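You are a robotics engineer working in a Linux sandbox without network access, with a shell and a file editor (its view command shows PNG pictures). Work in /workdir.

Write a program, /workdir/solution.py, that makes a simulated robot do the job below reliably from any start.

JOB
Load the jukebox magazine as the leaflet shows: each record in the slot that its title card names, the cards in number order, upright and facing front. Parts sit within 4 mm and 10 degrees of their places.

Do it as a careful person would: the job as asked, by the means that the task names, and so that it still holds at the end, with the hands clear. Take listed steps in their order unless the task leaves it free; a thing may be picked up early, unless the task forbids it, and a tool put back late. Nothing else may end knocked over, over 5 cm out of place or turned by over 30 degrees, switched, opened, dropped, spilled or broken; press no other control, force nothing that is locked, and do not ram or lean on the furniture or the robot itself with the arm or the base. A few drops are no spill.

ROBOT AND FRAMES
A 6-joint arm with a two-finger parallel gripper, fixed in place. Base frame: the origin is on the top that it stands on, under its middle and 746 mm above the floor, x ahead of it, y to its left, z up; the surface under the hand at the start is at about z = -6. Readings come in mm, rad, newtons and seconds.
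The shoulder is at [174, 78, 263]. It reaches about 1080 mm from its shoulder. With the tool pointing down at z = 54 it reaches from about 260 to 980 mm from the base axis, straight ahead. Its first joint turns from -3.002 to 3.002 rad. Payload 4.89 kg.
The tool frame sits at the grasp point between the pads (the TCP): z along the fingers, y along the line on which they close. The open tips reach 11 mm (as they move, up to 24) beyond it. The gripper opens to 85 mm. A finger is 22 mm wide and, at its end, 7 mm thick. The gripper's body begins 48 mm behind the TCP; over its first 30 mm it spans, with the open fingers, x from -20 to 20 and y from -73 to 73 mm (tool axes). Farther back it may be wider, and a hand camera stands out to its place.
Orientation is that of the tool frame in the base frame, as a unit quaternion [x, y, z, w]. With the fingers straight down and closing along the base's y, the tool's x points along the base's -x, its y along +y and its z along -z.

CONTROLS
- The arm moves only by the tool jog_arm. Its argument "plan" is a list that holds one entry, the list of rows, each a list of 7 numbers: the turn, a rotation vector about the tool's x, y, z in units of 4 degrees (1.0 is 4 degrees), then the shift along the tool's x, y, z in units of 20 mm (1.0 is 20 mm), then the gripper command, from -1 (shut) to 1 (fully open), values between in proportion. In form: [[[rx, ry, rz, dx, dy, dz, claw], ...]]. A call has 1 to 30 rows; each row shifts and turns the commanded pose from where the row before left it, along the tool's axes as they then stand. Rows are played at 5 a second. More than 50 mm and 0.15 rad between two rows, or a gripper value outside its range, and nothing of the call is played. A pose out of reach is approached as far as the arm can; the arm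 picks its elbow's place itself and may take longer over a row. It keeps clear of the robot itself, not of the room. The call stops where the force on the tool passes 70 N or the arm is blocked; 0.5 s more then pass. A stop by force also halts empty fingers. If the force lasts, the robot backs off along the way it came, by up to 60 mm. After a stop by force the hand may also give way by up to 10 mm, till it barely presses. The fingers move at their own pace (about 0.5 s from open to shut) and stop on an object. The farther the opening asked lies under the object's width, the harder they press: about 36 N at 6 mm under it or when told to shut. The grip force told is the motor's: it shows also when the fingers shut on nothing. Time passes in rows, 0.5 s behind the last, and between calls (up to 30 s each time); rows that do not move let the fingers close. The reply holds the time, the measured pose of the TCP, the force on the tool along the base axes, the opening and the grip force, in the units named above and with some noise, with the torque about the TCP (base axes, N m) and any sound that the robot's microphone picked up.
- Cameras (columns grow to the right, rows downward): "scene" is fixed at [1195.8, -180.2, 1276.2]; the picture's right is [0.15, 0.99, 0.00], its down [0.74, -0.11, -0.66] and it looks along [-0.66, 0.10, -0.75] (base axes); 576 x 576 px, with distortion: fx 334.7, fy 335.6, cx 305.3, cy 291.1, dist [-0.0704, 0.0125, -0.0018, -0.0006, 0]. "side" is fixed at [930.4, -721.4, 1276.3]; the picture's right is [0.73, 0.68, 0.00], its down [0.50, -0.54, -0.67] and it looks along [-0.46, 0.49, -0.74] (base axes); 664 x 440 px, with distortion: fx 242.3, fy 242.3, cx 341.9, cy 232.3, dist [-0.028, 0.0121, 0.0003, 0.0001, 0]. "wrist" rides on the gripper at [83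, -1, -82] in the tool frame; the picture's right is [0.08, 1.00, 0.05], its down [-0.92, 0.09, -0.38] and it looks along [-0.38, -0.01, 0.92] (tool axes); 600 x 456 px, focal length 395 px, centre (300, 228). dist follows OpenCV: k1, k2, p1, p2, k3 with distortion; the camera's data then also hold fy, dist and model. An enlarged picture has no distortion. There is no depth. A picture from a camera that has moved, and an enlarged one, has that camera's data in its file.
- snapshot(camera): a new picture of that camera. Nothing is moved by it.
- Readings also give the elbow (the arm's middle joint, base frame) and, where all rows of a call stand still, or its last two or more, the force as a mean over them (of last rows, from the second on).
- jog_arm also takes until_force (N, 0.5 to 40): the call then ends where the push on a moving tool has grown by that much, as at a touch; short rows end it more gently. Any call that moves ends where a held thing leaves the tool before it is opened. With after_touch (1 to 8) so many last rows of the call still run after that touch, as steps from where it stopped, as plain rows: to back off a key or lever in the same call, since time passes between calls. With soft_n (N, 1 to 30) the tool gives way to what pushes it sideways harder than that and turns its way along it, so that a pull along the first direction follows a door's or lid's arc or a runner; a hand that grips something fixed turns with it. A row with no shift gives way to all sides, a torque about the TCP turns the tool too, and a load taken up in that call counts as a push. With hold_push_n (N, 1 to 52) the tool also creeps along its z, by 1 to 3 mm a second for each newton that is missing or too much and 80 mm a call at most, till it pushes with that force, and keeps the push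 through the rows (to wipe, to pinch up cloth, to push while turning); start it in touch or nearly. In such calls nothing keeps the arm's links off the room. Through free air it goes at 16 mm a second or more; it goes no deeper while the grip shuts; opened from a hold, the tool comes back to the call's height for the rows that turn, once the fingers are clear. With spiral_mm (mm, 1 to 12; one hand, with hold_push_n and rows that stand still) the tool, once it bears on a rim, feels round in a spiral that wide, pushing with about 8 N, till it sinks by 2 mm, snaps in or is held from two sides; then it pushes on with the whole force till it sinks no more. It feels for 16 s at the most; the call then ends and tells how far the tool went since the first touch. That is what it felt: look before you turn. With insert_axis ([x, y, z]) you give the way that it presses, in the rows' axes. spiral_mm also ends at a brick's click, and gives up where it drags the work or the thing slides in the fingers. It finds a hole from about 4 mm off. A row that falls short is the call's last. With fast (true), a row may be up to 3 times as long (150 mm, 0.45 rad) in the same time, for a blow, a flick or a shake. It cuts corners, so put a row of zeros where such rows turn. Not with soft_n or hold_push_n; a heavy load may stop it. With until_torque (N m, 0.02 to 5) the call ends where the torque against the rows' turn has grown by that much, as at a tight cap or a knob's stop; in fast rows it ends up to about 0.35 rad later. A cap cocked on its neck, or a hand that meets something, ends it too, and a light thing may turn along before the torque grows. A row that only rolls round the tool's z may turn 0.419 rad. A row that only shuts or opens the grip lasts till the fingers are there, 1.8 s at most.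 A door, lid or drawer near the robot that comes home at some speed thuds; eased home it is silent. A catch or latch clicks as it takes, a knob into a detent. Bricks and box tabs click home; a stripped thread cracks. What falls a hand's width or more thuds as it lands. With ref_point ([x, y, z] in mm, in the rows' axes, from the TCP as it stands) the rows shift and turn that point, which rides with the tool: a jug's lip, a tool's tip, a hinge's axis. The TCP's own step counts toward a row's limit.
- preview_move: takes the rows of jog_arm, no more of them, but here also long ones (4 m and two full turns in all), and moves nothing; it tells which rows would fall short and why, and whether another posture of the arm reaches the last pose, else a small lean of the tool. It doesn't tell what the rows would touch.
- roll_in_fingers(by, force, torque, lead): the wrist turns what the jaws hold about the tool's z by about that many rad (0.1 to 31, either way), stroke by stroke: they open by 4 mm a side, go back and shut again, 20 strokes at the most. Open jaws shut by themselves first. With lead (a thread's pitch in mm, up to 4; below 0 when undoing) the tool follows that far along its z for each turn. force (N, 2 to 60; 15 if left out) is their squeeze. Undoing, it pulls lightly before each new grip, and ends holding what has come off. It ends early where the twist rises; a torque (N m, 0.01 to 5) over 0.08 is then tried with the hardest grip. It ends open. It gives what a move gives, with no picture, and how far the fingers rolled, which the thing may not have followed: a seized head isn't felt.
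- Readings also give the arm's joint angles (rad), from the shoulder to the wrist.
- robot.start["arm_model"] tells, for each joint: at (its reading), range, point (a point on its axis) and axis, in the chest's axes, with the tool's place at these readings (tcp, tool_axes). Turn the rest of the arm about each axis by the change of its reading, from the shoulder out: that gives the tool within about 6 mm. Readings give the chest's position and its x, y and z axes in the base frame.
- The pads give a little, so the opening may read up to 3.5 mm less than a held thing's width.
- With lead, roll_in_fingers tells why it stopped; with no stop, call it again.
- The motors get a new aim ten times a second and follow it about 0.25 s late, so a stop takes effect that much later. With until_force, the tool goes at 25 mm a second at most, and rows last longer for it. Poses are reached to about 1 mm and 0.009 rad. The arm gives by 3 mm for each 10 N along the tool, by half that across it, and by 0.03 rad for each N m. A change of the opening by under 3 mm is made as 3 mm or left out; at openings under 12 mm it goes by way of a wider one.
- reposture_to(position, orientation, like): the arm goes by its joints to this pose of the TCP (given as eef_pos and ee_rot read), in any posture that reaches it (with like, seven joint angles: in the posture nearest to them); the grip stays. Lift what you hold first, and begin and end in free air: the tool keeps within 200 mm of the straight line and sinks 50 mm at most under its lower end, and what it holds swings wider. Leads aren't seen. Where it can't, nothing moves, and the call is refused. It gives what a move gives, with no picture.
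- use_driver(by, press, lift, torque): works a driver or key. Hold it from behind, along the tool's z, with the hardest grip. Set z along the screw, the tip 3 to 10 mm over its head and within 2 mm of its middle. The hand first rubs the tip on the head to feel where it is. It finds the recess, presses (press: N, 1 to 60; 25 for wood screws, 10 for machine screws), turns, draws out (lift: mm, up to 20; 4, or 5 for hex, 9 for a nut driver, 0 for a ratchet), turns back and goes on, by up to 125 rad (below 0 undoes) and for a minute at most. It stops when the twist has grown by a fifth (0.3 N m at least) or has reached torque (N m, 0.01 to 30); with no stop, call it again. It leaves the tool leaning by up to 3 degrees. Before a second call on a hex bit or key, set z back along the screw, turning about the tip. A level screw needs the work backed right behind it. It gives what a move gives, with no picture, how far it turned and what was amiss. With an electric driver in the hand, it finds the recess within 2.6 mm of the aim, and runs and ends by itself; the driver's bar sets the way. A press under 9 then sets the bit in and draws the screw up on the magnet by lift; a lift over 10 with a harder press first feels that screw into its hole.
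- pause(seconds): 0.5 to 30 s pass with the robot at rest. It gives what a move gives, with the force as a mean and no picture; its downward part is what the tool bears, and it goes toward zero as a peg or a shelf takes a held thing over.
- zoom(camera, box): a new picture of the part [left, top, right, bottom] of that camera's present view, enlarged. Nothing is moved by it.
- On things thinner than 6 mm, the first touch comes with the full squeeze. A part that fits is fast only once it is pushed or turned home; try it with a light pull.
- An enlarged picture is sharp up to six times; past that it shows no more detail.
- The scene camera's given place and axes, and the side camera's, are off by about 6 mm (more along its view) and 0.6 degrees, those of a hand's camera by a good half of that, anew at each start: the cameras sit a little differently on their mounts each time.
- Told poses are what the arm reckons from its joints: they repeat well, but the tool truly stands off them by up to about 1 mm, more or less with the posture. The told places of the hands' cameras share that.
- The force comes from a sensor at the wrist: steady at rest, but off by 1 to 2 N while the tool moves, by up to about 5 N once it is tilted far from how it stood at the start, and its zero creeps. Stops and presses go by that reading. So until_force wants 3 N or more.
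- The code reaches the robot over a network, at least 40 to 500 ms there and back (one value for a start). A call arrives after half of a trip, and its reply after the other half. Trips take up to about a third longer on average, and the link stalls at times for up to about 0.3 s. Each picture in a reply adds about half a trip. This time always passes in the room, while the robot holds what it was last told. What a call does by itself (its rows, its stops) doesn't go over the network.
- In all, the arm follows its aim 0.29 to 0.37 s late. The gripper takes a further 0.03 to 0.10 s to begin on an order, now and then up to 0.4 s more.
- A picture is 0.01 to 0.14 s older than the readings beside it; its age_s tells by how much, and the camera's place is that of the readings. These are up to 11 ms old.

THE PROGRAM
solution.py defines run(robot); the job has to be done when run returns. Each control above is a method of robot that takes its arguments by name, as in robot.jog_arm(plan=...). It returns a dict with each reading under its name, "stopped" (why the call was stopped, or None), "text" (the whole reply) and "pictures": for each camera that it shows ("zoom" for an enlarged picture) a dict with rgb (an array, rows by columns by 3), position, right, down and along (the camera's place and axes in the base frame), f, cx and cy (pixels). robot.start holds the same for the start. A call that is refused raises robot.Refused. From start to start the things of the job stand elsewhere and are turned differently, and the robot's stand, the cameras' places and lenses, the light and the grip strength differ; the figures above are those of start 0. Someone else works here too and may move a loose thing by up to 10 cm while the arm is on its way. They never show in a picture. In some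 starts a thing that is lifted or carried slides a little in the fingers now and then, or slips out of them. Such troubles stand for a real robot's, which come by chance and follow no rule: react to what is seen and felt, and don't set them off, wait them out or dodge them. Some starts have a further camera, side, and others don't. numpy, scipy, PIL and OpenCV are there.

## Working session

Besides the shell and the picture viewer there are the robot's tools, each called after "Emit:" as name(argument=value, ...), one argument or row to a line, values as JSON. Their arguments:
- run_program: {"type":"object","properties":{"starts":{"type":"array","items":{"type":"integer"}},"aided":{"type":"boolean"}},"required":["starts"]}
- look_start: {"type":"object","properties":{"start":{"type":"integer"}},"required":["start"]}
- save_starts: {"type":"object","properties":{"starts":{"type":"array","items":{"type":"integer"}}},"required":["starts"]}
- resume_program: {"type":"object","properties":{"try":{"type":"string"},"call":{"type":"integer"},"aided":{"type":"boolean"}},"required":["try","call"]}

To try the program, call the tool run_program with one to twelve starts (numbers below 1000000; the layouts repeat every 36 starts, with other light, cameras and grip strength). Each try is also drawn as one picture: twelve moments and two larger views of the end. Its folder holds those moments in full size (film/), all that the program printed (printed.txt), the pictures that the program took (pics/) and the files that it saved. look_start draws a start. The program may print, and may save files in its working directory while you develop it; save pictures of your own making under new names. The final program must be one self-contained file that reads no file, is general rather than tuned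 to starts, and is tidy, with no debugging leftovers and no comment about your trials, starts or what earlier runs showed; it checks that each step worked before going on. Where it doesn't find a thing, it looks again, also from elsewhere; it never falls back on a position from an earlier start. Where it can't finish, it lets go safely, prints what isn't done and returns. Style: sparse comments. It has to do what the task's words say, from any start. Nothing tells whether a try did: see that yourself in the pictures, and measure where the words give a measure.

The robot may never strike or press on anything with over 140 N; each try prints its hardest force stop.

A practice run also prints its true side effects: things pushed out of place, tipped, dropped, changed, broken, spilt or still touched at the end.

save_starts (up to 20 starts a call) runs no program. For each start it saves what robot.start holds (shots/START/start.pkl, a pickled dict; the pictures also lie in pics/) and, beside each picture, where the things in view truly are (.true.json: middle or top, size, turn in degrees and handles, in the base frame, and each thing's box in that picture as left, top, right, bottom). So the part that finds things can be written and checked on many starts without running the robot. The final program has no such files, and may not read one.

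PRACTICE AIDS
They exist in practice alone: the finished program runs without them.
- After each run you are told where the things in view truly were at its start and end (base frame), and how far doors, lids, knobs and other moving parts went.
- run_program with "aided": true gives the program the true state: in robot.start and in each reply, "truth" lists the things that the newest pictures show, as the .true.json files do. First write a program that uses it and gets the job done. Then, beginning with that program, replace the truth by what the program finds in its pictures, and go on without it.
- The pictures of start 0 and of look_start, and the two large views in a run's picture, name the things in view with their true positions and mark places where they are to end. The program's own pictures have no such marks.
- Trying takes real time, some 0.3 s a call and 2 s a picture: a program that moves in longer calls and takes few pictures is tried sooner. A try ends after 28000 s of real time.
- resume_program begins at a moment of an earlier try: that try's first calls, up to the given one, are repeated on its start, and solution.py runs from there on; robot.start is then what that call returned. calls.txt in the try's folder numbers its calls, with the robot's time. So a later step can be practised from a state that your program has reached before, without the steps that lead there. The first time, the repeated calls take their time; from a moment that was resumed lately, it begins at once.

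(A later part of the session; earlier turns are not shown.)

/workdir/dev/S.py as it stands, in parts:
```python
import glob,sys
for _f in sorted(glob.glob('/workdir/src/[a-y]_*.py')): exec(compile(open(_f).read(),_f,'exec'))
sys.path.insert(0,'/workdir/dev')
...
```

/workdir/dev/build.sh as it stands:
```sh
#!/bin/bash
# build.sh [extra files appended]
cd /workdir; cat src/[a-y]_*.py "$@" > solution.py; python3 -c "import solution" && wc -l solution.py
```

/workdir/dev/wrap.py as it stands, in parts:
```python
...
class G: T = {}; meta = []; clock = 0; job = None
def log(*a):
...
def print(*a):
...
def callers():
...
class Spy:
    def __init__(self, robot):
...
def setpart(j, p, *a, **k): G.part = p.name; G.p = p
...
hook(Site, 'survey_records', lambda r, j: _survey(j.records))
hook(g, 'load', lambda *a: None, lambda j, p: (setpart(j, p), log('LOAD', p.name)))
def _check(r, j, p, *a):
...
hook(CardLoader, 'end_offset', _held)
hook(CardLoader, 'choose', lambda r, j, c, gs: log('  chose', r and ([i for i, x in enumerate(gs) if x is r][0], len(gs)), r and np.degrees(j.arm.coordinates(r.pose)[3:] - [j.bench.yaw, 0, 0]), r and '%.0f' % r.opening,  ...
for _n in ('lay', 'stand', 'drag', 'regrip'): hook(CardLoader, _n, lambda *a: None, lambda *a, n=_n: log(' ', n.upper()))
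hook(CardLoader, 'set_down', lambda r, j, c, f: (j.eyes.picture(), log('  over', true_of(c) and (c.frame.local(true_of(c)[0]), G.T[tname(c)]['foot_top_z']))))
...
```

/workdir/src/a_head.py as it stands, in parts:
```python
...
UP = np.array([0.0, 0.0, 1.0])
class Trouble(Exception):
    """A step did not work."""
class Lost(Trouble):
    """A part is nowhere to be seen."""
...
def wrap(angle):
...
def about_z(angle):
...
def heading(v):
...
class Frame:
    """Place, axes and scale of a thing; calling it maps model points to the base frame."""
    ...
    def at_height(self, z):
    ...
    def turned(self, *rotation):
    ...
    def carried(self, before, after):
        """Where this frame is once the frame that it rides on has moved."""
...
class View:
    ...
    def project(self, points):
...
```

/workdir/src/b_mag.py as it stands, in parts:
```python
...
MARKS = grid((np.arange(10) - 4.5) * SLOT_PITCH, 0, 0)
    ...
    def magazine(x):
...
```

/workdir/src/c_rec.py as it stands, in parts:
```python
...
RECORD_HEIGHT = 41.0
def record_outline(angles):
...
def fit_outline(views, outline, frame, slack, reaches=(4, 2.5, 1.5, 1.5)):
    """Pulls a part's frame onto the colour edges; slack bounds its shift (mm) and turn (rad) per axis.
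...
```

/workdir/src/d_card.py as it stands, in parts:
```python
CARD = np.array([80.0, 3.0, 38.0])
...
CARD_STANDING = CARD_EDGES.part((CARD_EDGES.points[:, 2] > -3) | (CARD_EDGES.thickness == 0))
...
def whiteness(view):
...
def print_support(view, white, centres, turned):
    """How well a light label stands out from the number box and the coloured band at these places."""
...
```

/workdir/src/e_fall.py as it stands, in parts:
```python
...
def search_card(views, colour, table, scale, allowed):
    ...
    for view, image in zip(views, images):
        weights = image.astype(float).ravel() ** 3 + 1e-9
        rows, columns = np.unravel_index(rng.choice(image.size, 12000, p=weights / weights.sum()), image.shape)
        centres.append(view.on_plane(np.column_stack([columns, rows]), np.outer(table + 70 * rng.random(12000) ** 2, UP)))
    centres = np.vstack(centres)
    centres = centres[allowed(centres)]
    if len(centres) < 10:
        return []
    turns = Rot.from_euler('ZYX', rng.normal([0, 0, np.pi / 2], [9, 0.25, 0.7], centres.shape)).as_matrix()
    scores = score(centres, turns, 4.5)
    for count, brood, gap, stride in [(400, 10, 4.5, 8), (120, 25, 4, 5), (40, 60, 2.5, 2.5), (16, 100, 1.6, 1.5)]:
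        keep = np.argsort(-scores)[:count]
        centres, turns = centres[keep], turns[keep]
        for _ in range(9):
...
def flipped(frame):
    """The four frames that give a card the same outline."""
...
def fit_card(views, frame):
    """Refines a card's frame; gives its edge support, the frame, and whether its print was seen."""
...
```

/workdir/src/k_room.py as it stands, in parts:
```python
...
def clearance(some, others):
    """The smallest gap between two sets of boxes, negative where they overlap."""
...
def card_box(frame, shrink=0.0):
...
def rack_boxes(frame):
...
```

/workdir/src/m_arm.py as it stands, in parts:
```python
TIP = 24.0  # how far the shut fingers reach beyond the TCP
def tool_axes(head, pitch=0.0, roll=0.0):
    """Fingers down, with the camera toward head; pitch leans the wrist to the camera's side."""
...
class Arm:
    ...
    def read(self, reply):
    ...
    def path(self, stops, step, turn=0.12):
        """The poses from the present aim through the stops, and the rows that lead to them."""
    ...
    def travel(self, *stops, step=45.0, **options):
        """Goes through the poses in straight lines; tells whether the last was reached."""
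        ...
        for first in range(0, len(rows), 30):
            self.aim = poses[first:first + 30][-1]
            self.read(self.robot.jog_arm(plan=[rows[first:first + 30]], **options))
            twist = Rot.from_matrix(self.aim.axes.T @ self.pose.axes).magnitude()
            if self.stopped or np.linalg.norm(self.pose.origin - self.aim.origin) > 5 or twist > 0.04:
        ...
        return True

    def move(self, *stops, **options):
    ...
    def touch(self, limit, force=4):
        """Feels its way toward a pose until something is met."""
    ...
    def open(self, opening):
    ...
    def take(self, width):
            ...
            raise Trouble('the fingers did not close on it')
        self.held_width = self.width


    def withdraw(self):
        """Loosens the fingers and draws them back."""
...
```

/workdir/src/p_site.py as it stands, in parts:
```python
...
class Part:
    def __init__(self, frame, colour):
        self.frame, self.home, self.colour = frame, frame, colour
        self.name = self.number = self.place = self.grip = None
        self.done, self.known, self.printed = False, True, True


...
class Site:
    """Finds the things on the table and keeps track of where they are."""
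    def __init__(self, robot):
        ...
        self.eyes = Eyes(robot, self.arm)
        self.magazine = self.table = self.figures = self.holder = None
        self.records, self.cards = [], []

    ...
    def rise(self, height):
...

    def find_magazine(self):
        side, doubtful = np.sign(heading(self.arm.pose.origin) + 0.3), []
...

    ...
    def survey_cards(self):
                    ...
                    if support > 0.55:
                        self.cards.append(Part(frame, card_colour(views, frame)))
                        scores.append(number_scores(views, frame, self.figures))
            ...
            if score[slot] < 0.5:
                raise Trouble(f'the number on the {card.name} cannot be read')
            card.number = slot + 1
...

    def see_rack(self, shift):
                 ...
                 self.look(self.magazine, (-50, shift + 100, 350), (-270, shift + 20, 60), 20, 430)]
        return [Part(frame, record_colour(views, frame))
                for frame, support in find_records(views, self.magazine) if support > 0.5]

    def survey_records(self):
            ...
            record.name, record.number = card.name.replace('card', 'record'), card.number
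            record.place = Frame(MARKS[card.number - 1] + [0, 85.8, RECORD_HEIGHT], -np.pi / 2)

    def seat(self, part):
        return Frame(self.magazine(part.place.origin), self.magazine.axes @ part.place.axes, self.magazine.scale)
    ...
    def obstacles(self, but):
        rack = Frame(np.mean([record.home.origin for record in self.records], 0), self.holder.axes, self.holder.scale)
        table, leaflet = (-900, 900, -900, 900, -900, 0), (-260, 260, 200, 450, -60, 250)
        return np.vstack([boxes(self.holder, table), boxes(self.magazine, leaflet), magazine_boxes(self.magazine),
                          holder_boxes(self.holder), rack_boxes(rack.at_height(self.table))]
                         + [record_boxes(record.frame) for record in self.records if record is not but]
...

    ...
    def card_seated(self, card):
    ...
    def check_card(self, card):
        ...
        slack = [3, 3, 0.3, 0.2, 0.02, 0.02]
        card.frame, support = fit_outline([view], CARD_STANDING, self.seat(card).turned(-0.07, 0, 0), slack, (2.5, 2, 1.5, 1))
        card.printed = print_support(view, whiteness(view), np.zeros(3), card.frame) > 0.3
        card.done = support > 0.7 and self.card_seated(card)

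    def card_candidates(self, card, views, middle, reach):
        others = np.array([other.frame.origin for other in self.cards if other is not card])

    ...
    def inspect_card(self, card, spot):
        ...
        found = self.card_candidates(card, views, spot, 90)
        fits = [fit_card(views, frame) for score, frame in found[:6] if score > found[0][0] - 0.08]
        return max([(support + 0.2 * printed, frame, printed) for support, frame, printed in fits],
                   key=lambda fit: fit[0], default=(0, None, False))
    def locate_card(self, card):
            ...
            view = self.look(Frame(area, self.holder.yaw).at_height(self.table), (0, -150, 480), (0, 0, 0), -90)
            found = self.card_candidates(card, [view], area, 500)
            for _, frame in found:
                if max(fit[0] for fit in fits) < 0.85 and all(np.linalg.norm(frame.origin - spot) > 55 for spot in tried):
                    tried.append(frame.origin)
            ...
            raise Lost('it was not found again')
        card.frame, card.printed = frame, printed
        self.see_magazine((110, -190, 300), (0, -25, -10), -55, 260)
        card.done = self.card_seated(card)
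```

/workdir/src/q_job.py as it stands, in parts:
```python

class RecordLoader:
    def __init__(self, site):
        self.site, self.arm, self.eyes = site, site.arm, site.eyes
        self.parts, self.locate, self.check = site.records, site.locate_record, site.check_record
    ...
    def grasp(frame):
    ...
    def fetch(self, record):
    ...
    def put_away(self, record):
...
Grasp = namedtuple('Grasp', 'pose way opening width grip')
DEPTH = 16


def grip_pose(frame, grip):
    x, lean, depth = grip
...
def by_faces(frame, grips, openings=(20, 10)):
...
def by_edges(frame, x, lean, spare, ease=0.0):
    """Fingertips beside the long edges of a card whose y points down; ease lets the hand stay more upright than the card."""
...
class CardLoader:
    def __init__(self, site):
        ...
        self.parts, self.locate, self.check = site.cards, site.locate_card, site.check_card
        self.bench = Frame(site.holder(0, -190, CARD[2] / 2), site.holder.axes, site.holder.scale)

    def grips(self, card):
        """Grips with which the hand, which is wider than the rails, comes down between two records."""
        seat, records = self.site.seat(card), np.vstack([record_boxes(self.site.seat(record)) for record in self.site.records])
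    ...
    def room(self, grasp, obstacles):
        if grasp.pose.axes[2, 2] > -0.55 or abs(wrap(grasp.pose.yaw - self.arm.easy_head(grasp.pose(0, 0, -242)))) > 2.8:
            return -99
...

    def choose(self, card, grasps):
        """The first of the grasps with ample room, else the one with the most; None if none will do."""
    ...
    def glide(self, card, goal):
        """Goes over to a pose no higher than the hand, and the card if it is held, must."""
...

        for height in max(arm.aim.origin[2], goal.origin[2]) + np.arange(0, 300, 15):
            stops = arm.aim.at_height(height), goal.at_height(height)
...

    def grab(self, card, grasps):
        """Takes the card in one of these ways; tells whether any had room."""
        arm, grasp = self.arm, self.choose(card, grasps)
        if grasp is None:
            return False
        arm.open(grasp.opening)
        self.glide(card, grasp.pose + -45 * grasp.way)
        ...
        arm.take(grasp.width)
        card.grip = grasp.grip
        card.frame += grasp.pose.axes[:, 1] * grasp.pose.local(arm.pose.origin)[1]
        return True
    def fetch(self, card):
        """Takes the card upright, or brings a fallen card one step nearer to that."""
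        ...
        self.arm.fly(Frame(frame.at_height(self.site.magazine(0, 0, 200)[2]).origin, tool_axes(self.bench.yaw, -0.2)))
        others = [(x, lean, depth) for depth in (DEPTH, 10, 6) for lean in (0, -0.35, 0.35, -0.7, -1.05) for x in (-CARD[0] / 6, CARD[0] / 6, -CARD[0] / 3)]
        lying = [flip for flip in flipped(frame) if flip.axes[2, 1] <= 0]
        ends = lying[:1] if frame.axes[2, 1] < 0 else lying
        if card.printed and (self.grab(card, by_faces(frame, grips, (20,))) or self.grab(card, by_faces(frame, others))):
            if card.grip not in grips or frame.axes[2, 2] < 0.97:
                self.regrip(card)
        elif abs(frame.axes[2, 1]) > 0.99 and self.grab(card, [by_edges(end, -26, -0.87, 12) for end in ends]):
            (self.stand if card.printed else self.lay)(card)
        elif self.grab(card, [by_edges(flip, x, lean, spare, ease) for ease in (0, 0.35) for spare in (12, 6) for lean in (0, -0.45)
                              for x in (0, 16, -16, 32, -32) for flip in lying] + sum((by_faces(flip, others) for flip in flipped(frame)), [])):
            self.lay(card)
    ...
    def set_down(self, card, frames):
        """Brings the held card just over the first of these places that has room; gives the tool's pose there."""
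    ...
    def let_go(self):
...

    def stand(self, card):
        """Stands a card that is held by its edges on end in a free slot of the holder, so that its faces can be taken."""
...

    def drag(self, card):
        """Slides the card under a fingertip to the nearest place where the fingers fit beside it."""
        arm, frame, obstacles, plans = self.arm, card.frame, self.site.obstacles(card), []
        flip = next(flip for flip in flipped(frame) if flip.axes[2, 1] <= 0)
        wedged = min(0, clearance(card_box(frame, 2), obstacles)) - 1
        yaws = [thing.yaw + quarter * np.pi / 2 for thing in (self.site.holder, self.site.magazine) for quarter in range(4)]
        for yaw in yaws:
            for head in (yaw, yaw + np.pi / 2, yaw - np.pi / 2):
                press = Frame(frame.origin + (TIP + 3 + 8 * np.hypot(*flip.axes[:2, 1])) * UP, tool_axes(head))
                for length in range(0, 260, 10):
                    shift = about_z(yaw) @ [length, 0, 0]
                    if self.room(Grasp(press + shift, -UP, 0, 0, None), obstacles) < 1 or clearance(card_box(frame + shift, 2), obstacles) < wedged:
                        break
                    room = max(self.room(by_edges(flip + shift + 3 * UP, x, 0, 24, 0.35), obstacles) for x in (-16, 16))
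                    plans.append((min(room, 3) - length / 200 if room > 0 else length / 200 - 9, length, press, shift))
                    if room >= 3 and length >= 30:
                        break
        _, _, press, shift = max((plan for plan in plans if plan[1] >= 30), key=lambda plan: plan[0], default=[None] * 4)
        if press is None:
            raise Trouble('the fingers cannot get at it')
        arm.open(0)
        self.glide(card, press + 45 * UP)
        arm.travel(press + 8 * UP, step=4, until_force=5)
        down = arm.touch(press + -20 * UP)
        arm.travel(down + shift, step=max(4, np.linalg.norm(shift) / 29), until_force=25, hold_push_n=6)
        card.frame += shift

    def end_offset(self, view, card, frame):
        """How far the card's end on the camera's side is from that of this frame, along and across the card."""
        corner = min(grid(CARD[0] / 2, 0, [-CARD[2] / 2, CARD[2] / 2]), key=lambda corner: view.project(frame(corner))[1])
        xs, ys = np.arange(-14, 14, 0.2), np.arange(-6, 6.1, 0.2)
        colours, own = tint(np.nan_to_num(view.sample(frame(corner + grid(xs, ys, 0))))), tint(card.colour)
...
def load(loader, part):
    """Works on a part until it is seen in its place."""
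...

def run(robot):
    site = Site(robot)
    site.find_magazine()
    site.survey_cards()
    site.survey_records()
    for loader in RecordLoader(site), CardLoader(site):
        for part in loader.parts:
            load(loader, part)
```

View /workdir/dev/m1.png

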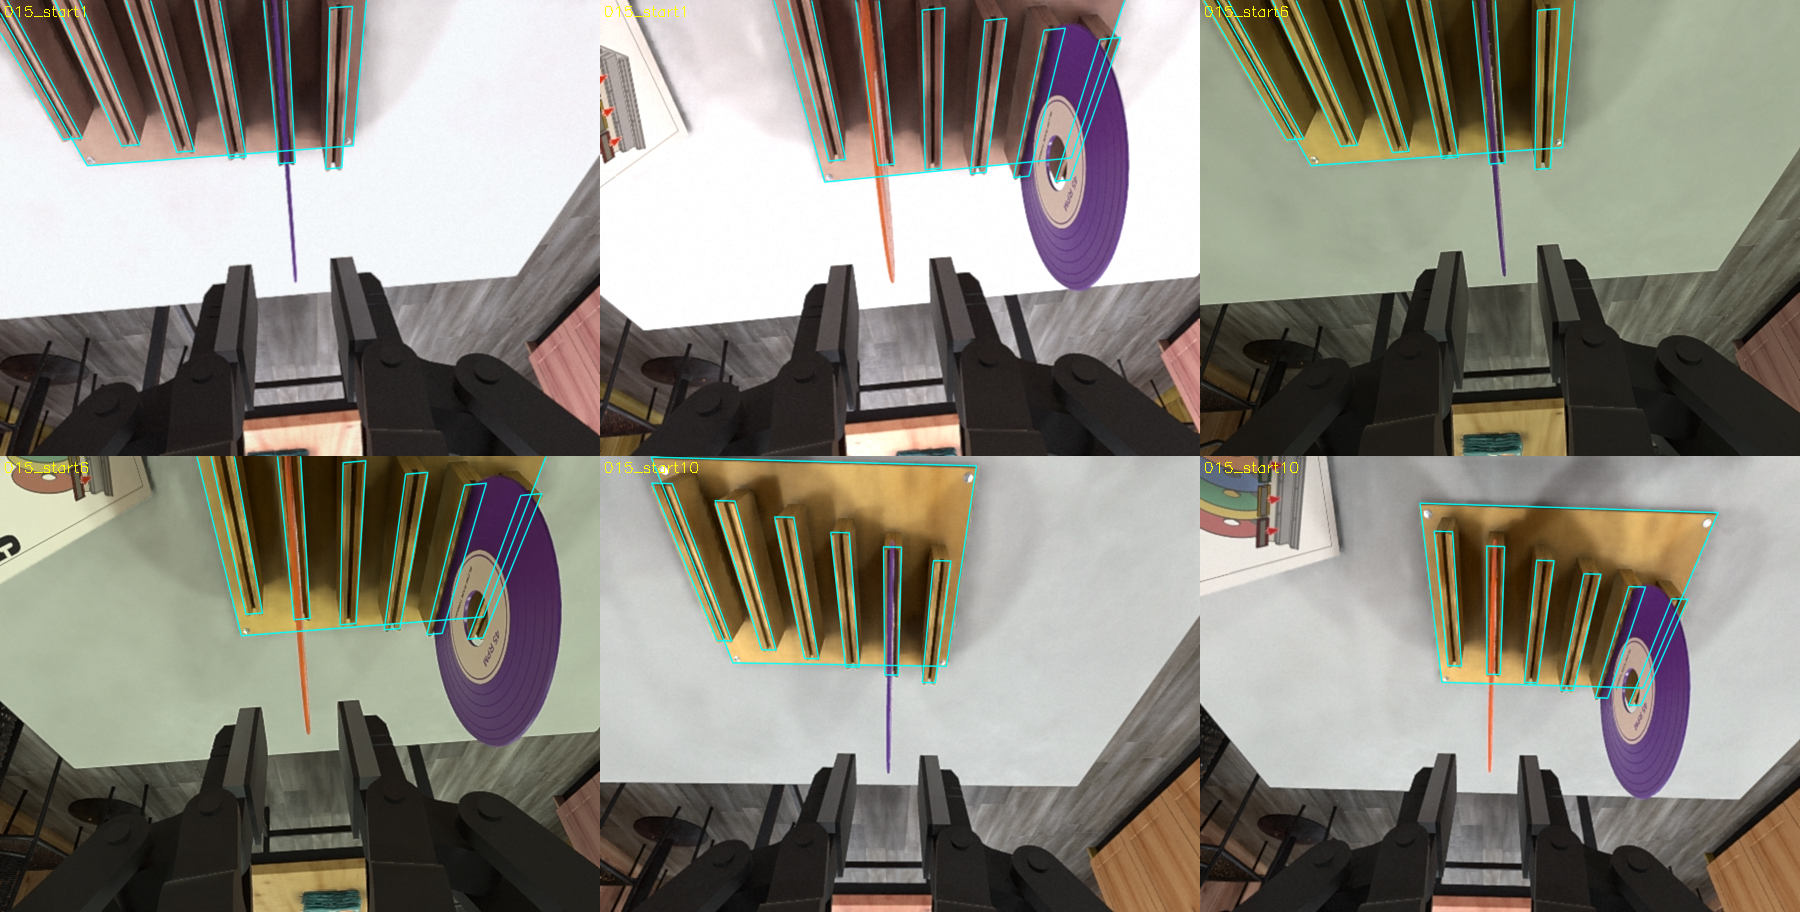

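```bash
cd /workdir && cp -r src dev/src_016 && python3 - <<'E'
import re
def sub(f, a, b, n=1):
    s=open(f).read(); assert s.count(a)>=1, (f,a); open(f,'w').write(s.replace(a,b) if n==0 else s.replace(a,b,n))
def between(f, a, b, new):
    s=open(f).read(); i=s.index(a); j=s.index(b,i) if b else len(s); open(f,'w').write(s[:i]+new+s[j:])
P,Q='src/p_site.py','src/q_job.py'
sub('src/m_arm.py',"self.held_width = self.width\n\n\n","self.held_width = self.width\n\n")
sub('src/e_fall.py',"""    turns = Rot.from_euler('ZYX', rng.normal([0, 0, np.pi / 2], [9, 0.25, 0.7], centres.shape)).as_matrix()""",
"""    turns = Rot.from_euler('ZYX', rng.laplace([0, 0, np.pi / 2], [9, 0.35, 0.6], centres.shape)).as_matrix()""")
sub(P,"self.figures = self.holder = None","self.figures = self.holder = self.rack = None")
sub(P,"""            record.place = Frame(MARKS[card.number - 1] + [0, 85.8, RECORD_HEIGHT], -np.pi / 2)
""","""            record.place = Frame(MARKS[card.number - 1] + [0, 85.8, RECORD_HEIGHT], -np.pi / 2)
        self.rack = Frame(np.mean([record.home.origin for record in found], 0), self.holder.axes, self.holder.scale).at_height(self.table)
""")
sub(P,"""        rack = Frame(np.mean([record.home.origin for record in self.records], 0), self.holder.axes, self.holder.scale)
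        table,""","        table,")
sub(P,"rack_boxes(rack.at_height(self.table))","rack_boxes(self.rack)")
sub(P,"""            found = self.card_candidates(card, [view], area, 500)
            for _, frame in found:
""","""            for record in self.records:
                disc = view.project(record.frame(1.04 * record_outline(np.arange(0, 6.3, 0.2)).points)).round().astype(np.int32)
                cv2.fillConvexPoly(view.rgb, disc, 0)
                cv2.polylines(view.rgb, [disc], True, 0, 7)
            for _, frame in self.card_candidates(card, [view], area, 500):
""")
sub(P,"""        card.frame, card.printed = frame, printed
""","""        if frame.origin[2] < self.table + 3.6:
            frame = frame.turned(*np.cross([0, np.sign(frame.axes[2, 1]), 0], frame.axes[2])).at_height(self.table + CARD[1] / 2)
        card.frame, card.printed = frame, printed
""")
sub(P,"""        fits = [fit_card(views, frame) for score, frame in found[:6] if score > found[0][0] - 0.08]
""","""        fits = [fit_card(views, frame) for frame in [card.frame] + [frame for score, frame in found[:6] if score > found[0][0] - 0.08]]
""")
sub(Q,"""site.holder.axes, site.holder.scale)

    def grips""","""site.holder.axes, site.holder.scale)
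        self.in_vain = []

    def grips""")
sub(Q,"grasp.pose.axes[2, 2] > -0.55","grasp.pose.axes[2, 2] > -0.4")
sub(Q,"""    def choose(self, card, grasps):""","""    def untried(self, pose):
        return all(np.linalg.norm(pose.origin - other.origin) > 18 or np.linalg.norm(pose.axes - other.axes) > 0.7 for other in self.in_vain)

    def choose(self, card, grasps):""")
between(Q,"        for height in max(arm.aim.origin[2], goal.origin[2])","    def grab(","""        for height in goal.origin[2] + np.arange(0, 300, 15):
            stops = arm.aim.at_height(max(height, arm.aim.origin[2])), goal.at_height(height)
            if all(map(free, arm.path(stops, 20)[0][len(arm.path(stops[:1], 20)[0]) - 1:])):
                break
        start = arm.pose
        try:
            if not arm.travel(*stops, goal, step=20 if arm.held_width else 35):
                arm.move(goal, step=5, until_force=8)
        finally:
            if arm.held_width:
                card.frame = card.frame.carried(start, arm.pose)

""")
sub(Q,"""self.choose(card, grasps)
        if grasp is None:
            return False
""","""self.choose(card, [grasp for grasp in grasps if self.untried(grasp.pose)])
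        if grasp is None:
            return False
        self.in_vain.append(grasp.pose)
""")
sub(Q,"""        card.grip = grasp.grip
""","""        card.grip, self.in_vain = grasp.grip, []
""")
between(Q,"        elif abs(frame.axes[2, 1]) > 0.99","        elif self.grab(card, [by_edges(flip","""        elif self.grab(card, [by_edges(end, -26, 0, 12, 0.15) for end in ends if end.axes[2, 1] < -0.98]):
            self.prop(card)
""")
sub(Q,"        ends = lying[:1] if frame.axes[2, 1] < 0 else lying\n","        ends = [frame] if card.printed else lying\n")
sub(Q,"for ease in (0, 0.35) for spare","for ease in (0.15, 0.35) for spare")
between(Q,"    def stand(self, card):","    def drag(",'''    def prop(self, card):
        """Leans a card that is held by its edges on end between two walls of the empty rack, where its faces can be taken."""
        rack = self.site.rack
        frames = [Frame(rack(y / 4, y + 8.5 * side, 45), rack.axes, rack.scale).turned(-0.45 * side, 0, 0).turned(0, 0, yaw).turned(0, np.pi / 2, 0)
                  for y in (-80, -40, 0, 40) for side in (1, -1) for yaw in (0, np.pi)]
        put = self.set_down(card, [frame for frame in frames if self.choose(card, by_faces(frame, END_GRIPS))])
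        self.arm.travel(put, step=3, until_force=5)
        self.let_go()

''')
sub(Q,"""        others = [(x, lean, depth) for depth in (DEPTH, 10, 6) for lean in (0, -0.35, 0.35, -0.7, -1.05) for x in (-CARD[0] / 6, CARD[0] / 6, -CARD[0] / 3)]
""","")
sub(Q,"by_faces(frame, others)","by_faces(frame, OTHER_GRIPS)")
sub(Q,"by_faces(flip, others)","by_faces(flip, OTHER_GRIPS)")
sub(Q,"""DEPTH = 16
""","""DEPTH = 16
END_GRIPS = [(-24, lean, DEPTH) for lean in (-0.8, -1.05)]
OTHER_GRIPS = [(x, lean, depth) for depth in (DEPTH, 10, 6) for lean in (0, -0.35, 0.35, -0.7, 0.7) for x in (-13, 13, -26, 26)] + END_GRIPS
""")
between(Q,"    def drag(","    def end_offset(",'''    def drag(self, card):
        """Slides the card under a fingertip: off what it leans on, or else to where the fingers fit beside it."""
        arm, frame, obstacles, plans = self.arm, card.frame, self.site.obstacles(card), []
        flip = next(flip for flip in flipped(frame) if flip.axes[2, 1] <= 0)
        downhill = flip.axes[:, 1] * [-1, -1, 0]
        slope, wedged = np.linalg.norm(downhill), min(0, clearance(card_box(frame, 2), obstacles)) - 1
        ways = [(thing.yaw + quarter * np.pi / 2, 30) for thing in (self.site.holder, self.site.magazine) for quarter in range(4)]
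        for yaw, least in ways + [(heading(downhill), 10)] * (slope > 0.2):
            for head in yaw + np.arange(4) * np.pi / 2:
                press = Frame(frame.origin + 12 * downhill + (TIP + 3 + 8 * slope) * UP, tool_axes(head))
                for length in range(0, 260, 10):
                    shift = about_z(yaw) @ [length, 0, 0]
                    if self.room(Grasp(press + shift, -UP, 0, 0, None), obstacles) < 1 or clearance(card_box(frame + shift, 2), obstacles) < wedged:
                        break
                    if length >= least and self.untried(Frame(frame.origin, yaw)):
                        room = max(self.room(by_edges(flip + shift + 3 * UP, x, 0, 24, 0.35), obstacles) for x in (-16, 16))
                        plans.append(((min(room, 3) - length / 200 if room > 0 else length / 200 - 9) - least, press, shift))
                        if room >= 3 and length >= 40:
                            break
        if not plans:
            raise Lost('the fingers cannot get at it')
        _, press, shift = max(plans, key=lambda plan: plan[0])
        self.in_vain.append(Frame(frame.origin, heading(shift)))
        arm.open(0)
        self.glide(card, press + 45 * UP)
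        arm.travel(press + 10 * UP, step=4, until_force=5)
        down = arm.touch(press + -25 * UP)
        arm.travel(down + shift, step=max(3, np.linalg.norm(shift) / 29), until_force=25, hold_push_n=6)
        card.frame += shift

''')
between(Q,"def run(robot):",None,'''def run(robot):
    site = Site(robot)
    try:
        site.find_magazine()
        site.survey_cards()
        site.survey_records()
        steps = [(loader, part) for loader in (RecordLoader(site), CardLoader(site)) for part in loader.parts]
        for _ in range(2):
            for loader, part in steps:
                load(loader, part)
            site.check_all()
            if all(part.done for _, part in steps):
                break
    except (Trouble, robot.Refused) as trouble:
        print(f'The job is not finished: {trouble}')
    for part in site.records + site.cards:
        if not part.done:
            print(f'Not done: the {part.name} is not in its place')
    try:
        site.stand_clear()
    except (Trouble, robot.Refused) as trouble:
        print(f'The hand is not clear: {trouble}')
''')
E
grep -n "def load" -A32 src/q_job.py
```

```text
289:def load(loader, part):
290-    """Works on a part until it is seen in its place."""
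291-    arm = loader.arm
292-    for _ in range(14):
293-        try:
294-            if not arm.held_width:
295-                if not part.known:
296-                    loader.locate(part)
297-                part.known = False
298-                if not part.done:
299-                    loader.fetch(part)
300-            if arm.held_width > 10:
301-                loader.put_away(part)
302-            elif arm.held_width:
303-                loader.insert(part)
304-                loader.check(part)
305-        except Lost as trouble:
306-            print(f'{part.name}: {trouble}')
307-            return
308-        except Trouble as trouble:
309-            print(f'{part.name}: {trouble}')
310-            if not arm.held_width:
311-                part.frame = Frame(arm.pose.origin, part.frame.axes, part.frame.scale).at_height(part.home.origin[2])
312-                arm.withdraw()
313-        if part.done:
314-            return
315-    if arm.held_width:
316-        loader.put_away(part)
317-
318-
319-def run(robot):
320-    site = Site(robot)
321-    try:
```

```bash
cd /workdir && cat > dev/ed.py <<'E'
def sub(f, a, b, n=1):
    s=open(f).read(); assert s.count(a)>=1, (f,a); open(f,'w').write(s.replace(a,b) if n==0 else s.replace(a,b,n))
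def between(f, a, b, new):
    s=open(f).read(); i=s.index(a); j=s.index(b,i) if b else len(s); open(f,'w').write(s[:i]+new+s[j:])
A,B,C,D,F,K,M,P,Q=['/workdir/src/'+n+'.py' for n in 'a_head b_mag c_rec d_card e_fall k_room m_arm p_site q_job'.split()]
E
python3 - <<'E'
exec(open('dev/ed.py').read())
between(Q,"def load(loader, part):",None,'''def load(loader, part):
    """Works on a part until it is seen in its place."""
    arm = loader.arm
    for _ in range(TRIES):
        try:
            if not (part.done or part.known or arm.held_width):
                loader.locate(part)
            part.known = False
            if part.done:
                return
            if not arm.held_width:
                loader.fetch(part)
            if arm.held_width > 10:
                loader.put_away(part)
            elif arm.held_width:
                loader.insert(part)
                loader.check(part)
        except Lost as trouble:
            print(f'{part.name}: {trouble}')
            return
        except (Trouble, arm.robot.Refused) as trouble:
            print(f'{part.name}: {trouble}')
            if not arm.held_width:
                part.frame = Frame(arm.pose.origin, part.frame.axes, part.frame.scale).at_height(part.home.origin[2])
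                arm.withdraw()
    if arm.held_width:
        loader.put_away(part)


def run(robot):
    site = Site(robot)
    try:
        site.find_magazine()
        site.survey_cards()
        site.survey_records()
        steps = [(loader, part) for loader in (RecordLoader(site), CardLoader(site)) for part in loader.parts]
        for loader, part in steps:
            load(loader, part)
        for loader, part in steps:
            loader.check(part)
            load(loader, part)
    except (Trouble, robot.Refused) as trouble:
        print(f'The job is not finished: {trouble}')
    for part in site.records + site.cards:
        if not part.done:
            print(f'Not done: the {part.name} is not in its place')
    try:
        site.stand_clear()
    except (Trouble, robot.Refused) as trouble:
        print(f'The hand is not clear: {trouble}')
''')
sub(Q,"\n\nclass RecordLoader","\nTRIES = 16\n\n\nclass RecordLoader")
sub(P,"""    def find_magazine(self):""",'''    def stand_clear(self):
        """Sets down whatever is still held and takes the hand away."""
        if self.arm.held_width:
            self.arm.travel(self.arm.aim.at_height(self.table), step=3, until_force=5)
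            self.arm.withdraw()
        self.rise(300)
        self.arm.open(85)

    def find_magazine(self):''')
between(P,"        card.frame, support = fit_outline([view], CARD_STANDING, self.seat(card)","    def card_candidates","""        frame, support = fit_outline([view], CARD_STANDING, self.seat(card).turned(-0.07, 0, 0), slack, (2.5, 2, 1.5, 1))
        if support > 0.7:
            card.frame, card.printed = frame, print_support(view, whiteness(view), np.zeros(3), frame) > 0.3
        card.done = support > 0.7 and self.card_seated(card)

""")
sub(P,"raise Trouble(f'the number on the {card.name} cannot be read')","raise Trouble('the number on a title card cannot be read')")
sub(P,"self.name = self.number = self.place = self.grip = None","self.number = self.place = self.grip = None")
sub(P,"""    def __init__(self, frame, colour):
        self.frame, self.home, self.colour = frame, frame, colour""","""    def __init__(self, name, frame, colour):
        self.name, self.frame, self.home, self.colour = name, frame, frame, colour""")
sub(P,"Part(frame, card_colour","Part('card', frame, card_colour")
sub(P,"Part(frame, record_colour","Part('record', frame, record_colour")
sub(M,"""            self.aim = poses[first:first + 30][-1]
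            self.read(self.robot.jog_arm(plan=[rows[first:first + 30]], **options))
""","""            reply = self.robot.jog_arm(plan=[rows[first:first + 30]], **options)
            self.aim = poses[first:first + 30][-1]
            self.read(reply)
""")
sub('dev/wrap.py',"('lay', 'stand', 'drag', 'regrip')","('lay', 'prop', 'drag', 'regrip')")
sub('dev/wrap.py',"lambda j, p: (setpart(j, p), log('LOAD', p.name))","lambda j, p: (setpart(j, p), p.done or log('LOAD', p.name))")
sub('dev/wrap.py',"lambda r, j, c, gs: log('  chose'","lambda r, j, c, gs: callers().endswith('prop') or log('  chose'")
E
cat > dev/expE.py <<'E'

# deliberate drops of cards while they are carried
TRIES = 8
_insert = CardLoader.insert
def insert(self, card):
    if not hasattr(G, 'rng'): G.rng = np.random.default_rng(int(abs(self.site.magazine.origin[0]) * 10) + SEED); G.victims = list(G.rng.permutation(6)[:NDROP])
    k = self.parts.index(card)
    if k in G.victims:
        G.victims.remove(k); G.fuse = int(G.rng.integers(*ROWS))
    _insert(self, card)
CardLoader.insert = insert
G.fuse = None
_get = Spy.__getattr__
def _jog(self, plan, **k):
    call = _get(self, 'jog_arm')
    if G.fuse is None or not G.job.arm.held_width:
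        G.fuse = None
        return call(plan=plan, **k)
    if G.fuse >= len(plan[0]):
        G.fuse -= len(plan[0])
        return call(plan=plan, **k)
    rows = [r[:6] + [r[6] if i < G.fuse else -0.7] for i, r in enumerate(plan[0][:G.fuse + 3])]
    call(plan=[rows]); r = call(plan=[[[0] * 6 + [-1]]]); log('DROPPED', G.fuse, len(plan[0])); G.fuse = None
    return r
Spy.jog_arm = _jog
SEED, NDROP, ROWS = 0, 3, (2, 16)
E
dev/build.sh dev/wrap.py dev/expE.py
```

```text
1439 solution.py
```

Emit:
run_program(
  starts=[0,1,3,5,6,12],
  aided=true,
)

```text
start 0: the program ran to its end; ended at 849 s after 685 calls; force stops 0; side effects: none; picture: runs/017_start0/film.png
truly, at the start (base frame, mm): red record middle [756.0, -406.0, 93.0], turned 129.0 degrees; red title card middle [449.0, -18.0, 20.0], turned 129.0 degrees; yellow record middle [865.0, -355.0, 93.0], turned 129.0 degrees; yellow title card middle [468.0, 128.0, 20.0], turned 129.0 degrees; green record middle [683.0, -440.0, 93.0], turned 129.0 degrees; green title card middle [490.0, 15.0, 20.0], turned 129.0 degrees; blue record middle [792.0, -389.0, 93.0], turned 129.0 degrees; blue title card middle [385.0, 60.0, 20.0], turned 129.0 degrees; orange record middle [718.0, -424.0, 93.0], turned 129.0 degrees; orange title card middle [427.0, 94.0, 20.0], turned 129.0 degrees; purple record middle [828.0, -372.0, 93.0], turned 129.0 degrees; purple title card middle [532.0, 49.0, 20.0], turned 129.0 degrees; magazine leaflet middle [460.0, -414.0, 121.0], turned 119.0 degrees; record magazine middle [603.0, -179.0, 25.0], turned 118.0 degrees
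truly, at the end (base frame, mm): red record middle [614.0, -295.0, 93.0], turned 28.0 degrees; red title card middle [602.0, 172.0, -5.0], turned 129.0 degrees; yellow record middle [592.0, -253.0, 93.0], turned 28.0 degrees; yellow title card middle [601.0, 171.0, -1.0], turned 129.0 degrees; green record middle [581.0, -232.0, 93.0], turned 28.0 degrees; green title card middle [514.0, 22.0, 6.0], turned 134.0 degrees; blue record middle [558.0, -190.0, 93.0], turned 28.0 degrees; blue title card middle [385.0, 60.0, 20.0], turned 129.0 degrees; orange record middle [536.0, -147.0, 93.0], turned 28.0 degrees; orange title card middle [427.0, 94.0, 20.0], turned 129.0 degrees; purple record middle [515.0, -108.0, 93.0], turned 28.0 degrees; purple title card middle [532.0, 49.0, 20.0], turned 129.0 degrees; record magazine middle [603.0, -179.0, 25.0], turned 118.0 degrees

start 1: the program ran to its end; ended at 1108 s after 920 calls; force stops 0; side effects: none; picture: runs/017_start1/film.png
truly, at the start (base frame, mm): red record middle [742.0, -210.0, 98.0], turned 141.0 degrees; red title card middle [362.0, 104.0, 24.0], turned 141.0 degrees; yellow record middle [841.0, -136.0, 98.0], turned 141.0 degrees; yellow title card middle [351.0, 255.0, 24.0], turned 141.0 degrees; green record middle [675.0, -261.0, 98.0], turned 141.0 degrees; green title card middle [397.0, 147.0, 24.0], turned 141.0 degrees; blue record middle [775.0, -186.0, 98.0], turned 141.0 degrees; blue title card middle [281.0, 170.0, 24.0], turned 141.0 degrees; orange record middle [708.0, -236.0, 98.0], turned 141.0 degrees; orange title card middle [316.0, 212.0, 24.0], turned 141.0 degrees; purple record middle [807.0, -161.0, 98.0], turned 141.0 degrees; purple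 title card middle [431.0, 189.0, 24.0], turned 141.0 degrees; magazine leaflet middle [403.0, -312.0, 139.0], turned 136.0 degrees; record magazine middle [551.0, -17.0, 29.0], turned 139.0 degrees
truly, at the end (base frame, mm): red record middle [602.0, -121.0, 98.0], turned 49.0 degrees; red title card middle [661.0, -24.0, 50.0], turned 140.0 degrees; yellow record middle [567.0, -91.0, 98.0], turned 49.0 degrees; yellow title card middle [490.0, 322.0, -1.0], turned 145.0 degrees; green record middle [549.0, -76.0, 98.0], turned 49.0 degrees; green title card middle [526.0, 90.0, 50.0], turned 139.0 degrees; blue record middle [513.0, -45.0, 98.0], turned 49.0 degrees; blue title card middle [687.0, 5.0, 26.0], turned 139.0 degrees; orange record middle [477.0, -14.0, 98.0], turned 50.0 degrees; orange title card middle [479.0, 328.0, 2.0], turned -40.0 degrees; purple record middle [439.0, 18.0, 98.0], turned 49.0 degrees; purple title card middle [474.0, 333.0, 5.0], turned 145.0 degrees

start 3: the program ran to its end; ended at 890 s after 706 calls; force stops 0; side effects: none; picture: runs/017_start3/film.png
truly, at the start (base frame, mm): red record middle [278.0, -755.0, 103.0], turned 85.0 degrees; red title card middle [321.0, -268.0, 23.0], turned 85.0 degrees; yellow record middle [404.0, -798.0, 103.0], turned 85.0 degrees; yellow title card middle [448.0, -167.0, 23.0], turned 85.0 degrees; green record middle [194.0, -727.0, 103.0], turned 85.0 degrees; green title card middle [380.0, -273.0, 23.0], turned 85.0 degrees; blue record middle [320.0, -769.0, 103.0], turned 85.0 degrees; blue title card middle [330.0, -157.0, 23.0], turned 85.0 degrees; orange record middle [362.0, -784.0, 103.0], turned -95.0 degrees; orange title card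 middle [389.0, -162.0, 23.0], turned 85.0 degrees; purple record middle [236.0, -741.0, 103.0], turned -95.0 degrees; purple title card middle [439.0, -278.0, 23.0], turned 85.0 degrees; record magazine middle [327.0, -493.0, 28.0], turned 80.0 degrees
truly, at the end (base frame, mm): red record middle [257.0, -599.0, 103.0], turned -11.0 degrees; red title card middle [586.0, -235.0, -4.0], turned 86.0 degrees; yellow record middle [267.0, -550.0, 103.0], turned -11.0 degrees; yellow title card middle [395.0, -506.0, 51.0], turned 80.0 degrees; green record middle [271.0, -524.0, 103.0], turned -11.0 degrees; green title card middle [587.0, -235.0, -1.0], turned 85.0 degrees; blue record middle [281.0, -472.0, 103.0], turned -11.0 degrees; blue title card middle [421.0, -606.0, 25.0], turned 80.0 degrees; orange record middle [290.0, -422.0, 103.0], turned 169.0 degrees; orange title card middle [373.0, -166.0, 13.0], turned 85.0 degrees; purple record middle [299.0, -371.0, 103.0], turned 169.0 degrees; purple title card middle [439.0, -278.0, 23.0], turned 85.0 degrees; record magazine middle [327.0, -493.0, 28.0], turned 80.0 degrees

start 5: the program ran to its end; ended at 1113 s after 835 calls; force stops 0; side effects: none; picture: runs/017_start5/film.png
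truly, at the start (base frame, mm): red record middle [744.0, -330.0, 97.0], turned 133.0 degrees; red title card middle [408.0, 33.0, 24.0], turned 133.0 degrees; yellow record middle [849.0, -271.0, 97.0], turned 133.0 degrees; yellow title card middle [417.0, 181.0, 24.0], turned 133.0 degrees; green record middle [673.0, -370.0, 97.0], turned 133.0 degrees; green title card middle [447.0, 70.0, 24.0], turned 133.0 degrees; blue record middle [779.0, -310.0, 97.0], turned 133.0 degrees; blue title card middle [339.0, 107.0, 24.0], turned 133.0 degrees; orange record middle [708.0, -350.0, 97.0], turned 133.0 degrees; orange title card middle [378.0, 144.0, 24.0], turned 133.0 degrees; purple record middle [814.0, -291.0, 97.0], turned 133.0 degrees; purple title card middle [486.0, 107.0, 24.0], turned 133.0 degrees
truly, at the end (base frame, mm): red record middle [615.0, -230.0, 97.0], turned 43.0 degrees; red title card middle [552.0, 232.0, 0.0], turned 134.0 degrees; yellow record middle [584.0, -196.0, 97.0], turned 43.0 degrees; yellow title card middle [543.0, 236.0, 3.0], turned 135.0 degrees; green record middle [567.0, -179.0, 97.0], turned 43.0 degrees; green title card middle [562.0, -14.0, 50.0], turned 133.0 degrees; blue record middle [532.0, -142.0, 97.0], turned 43.0 degrees; blue title card middle [538.0, 221.0, 6.0], turned -32.0 degrees; orange record middle [503.0, -110.0, 97.0], turned 43.0 degrees; orange title card middle [378.0, 144.0, 24.0], turned 133.0 degrees; purple record middle [469.0, -74.0, 97.0], turned 43.0 degrees; purple title card middle [486.0, 107.0, 24.0], turned 133.0 degrees; record magazine middle [574.0, -121.0, 29.0], turned 133.0 degrees

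start 6: the program ran to its end; ended at 1443 s after 1073 calls; force stops 0; side effects: none; picture: runs/017_start6/film.png
truly, at the start (base frame, mm): red record middle [677.0, -314.0, 103.0], turned 130.0 degrees; red title card middle [366.0, 65.0, 25.0], turned 130.0 degrees; yellow record middle [794.0, -257.0, 103.0], turned 130.0 degrees; yellow title card middle [384.0, 223.0, 25.0], turned 130.0 degrees; green record middle [600.0, -351.0, 103.0], turned 130.0 degrees; green title card middle [410.0, 102.0, 25.0], turned 130.0 degrees; blue record middle [716.0, -294.0, 103.0], turned 130.0 degrees; blue title card middle [296.0, 149.0, 25.0], turned 130.0 degrees; orange record middle [638.0, -332.0, 103.0], turned 130.0 degrees; orange title card middle [340.0, 186.0, 25.0], turned 130.0 degrees; purple record middle [755.0, -275.0, 103.0], turned 130.0 degrees; purple title card middle [454.0, 139.0, 25.0], turned 130.0 degrees; record magazine middle [525.0, -89.0, 30.0], turned 130.0 degrees; magazine leaflet middle [340.0, -270.0, 124.0], turned 127.0 degrees
truly, at the end (base frame, mm): red record middle [562.0, -208.0, 103.0], turned 40.0 degrees; red title card middle [636.0, -116.0, 52.0], turned 130.0 degrees; yellow record middle [529.0, -168.0, 103.0], turned 40.0 degrees; yellow title card middle [579.0, -44.0, 52.0], turned 130.0 degrees; green record middle [512.0, -149.0, 103.0], turned 40.0 degrees; green title card middle [541.0, 254.0, -1.0], turned -50.0 degrees; blue record middle [481.0, -111.0, 103.0], turned 40.0 degrees; blue title card middle [534.0, 263.0, 2.0], turned 129.0 degrees; orange record middle [449.0, -73.0, 103.0], turned 40.0 degrees; orange title card middle [610.0, -17.0, 27.0], turned 130.0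 degrees; purple record middle [416.0, -33.0, 103.0], turned 40.0 degrees; purple title card middle [527.0, 272.0, 5.0], turned 129.0 degrees

start 12: the program ran to its end; ended at 899 s after 613 calls; force stops 0; side effects: none; picture: runs/017_start12/film.png
truly, at the start (base frame, mm): red record middle [369.0, -750.0, 109.0], turned 94.0 degrees; red title card middle [337.0, -262.0, 29.0], turned 94.0 degrees; yellow record middle [281.0, -735.0, 109.0], turned -86.0 degrees; yellow title card middle [447.0, -143.0, 29.0], turned 94.0 degrees; green record middle [499.0, -773.0, 109.0], turned -86.0 degrees; green title card middle [396.0, -258.0, 29.0], turned 94.0 degrees; blue record middle [412.0, -758.0, 109.0], turned 94.0 degrees; blue title card middle [329.0, -151.0, 29.0], turned 94.0 degrees; orange record middle [324.0, -742.0, 109.0], turned 94.0 degrees; orange title card middle [388.0, -147.0, 29.0], turned 94.0 degrees; purple record middle [456.0, -766.0, 109.0], turned 94.0 degrees; purple title card middle [455.0, -254.0, 29.0], turned 94.0 degrees; record magazine middle [366.0, -477.0, 34.0], turned 93.0 degrees
truly, at the end (base frame, mm): red record middle [324.0, -596.0, 109.0], turned 3.0 degrees; red title card middle [443.0, -568.0, 57.0], turned 93.0 degrees; yellow record middle [321.0, -545.0, 108.0], turned -177.0 degrees; yellow title card middle [596.0, -195.0, 2.0], turned 92.0 degrees; green record middle [320.0, -520.0, 108.0], turned -177.0 degrees; green title card middle [431.0, -379.0, 57.0], turned 93.0 degrees; blue record middle [317.0, -468.0, 109.0], turned 3.0 degrees; blue title card middle [589.0, -190.0, 5.0], turned 94.0 degrees; orange record middle [314.0, -416.0, 109.0], turned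 3.0 degrees; orange title card middle [388.0, -147.0, 29.0], turned 94.0 degrees; purple record middle [311.0, -364.0, 109.0], turned 3.0 degrees; purple title card middle [455.0, -254.0, 29.0], turned 94.0 degrees
```

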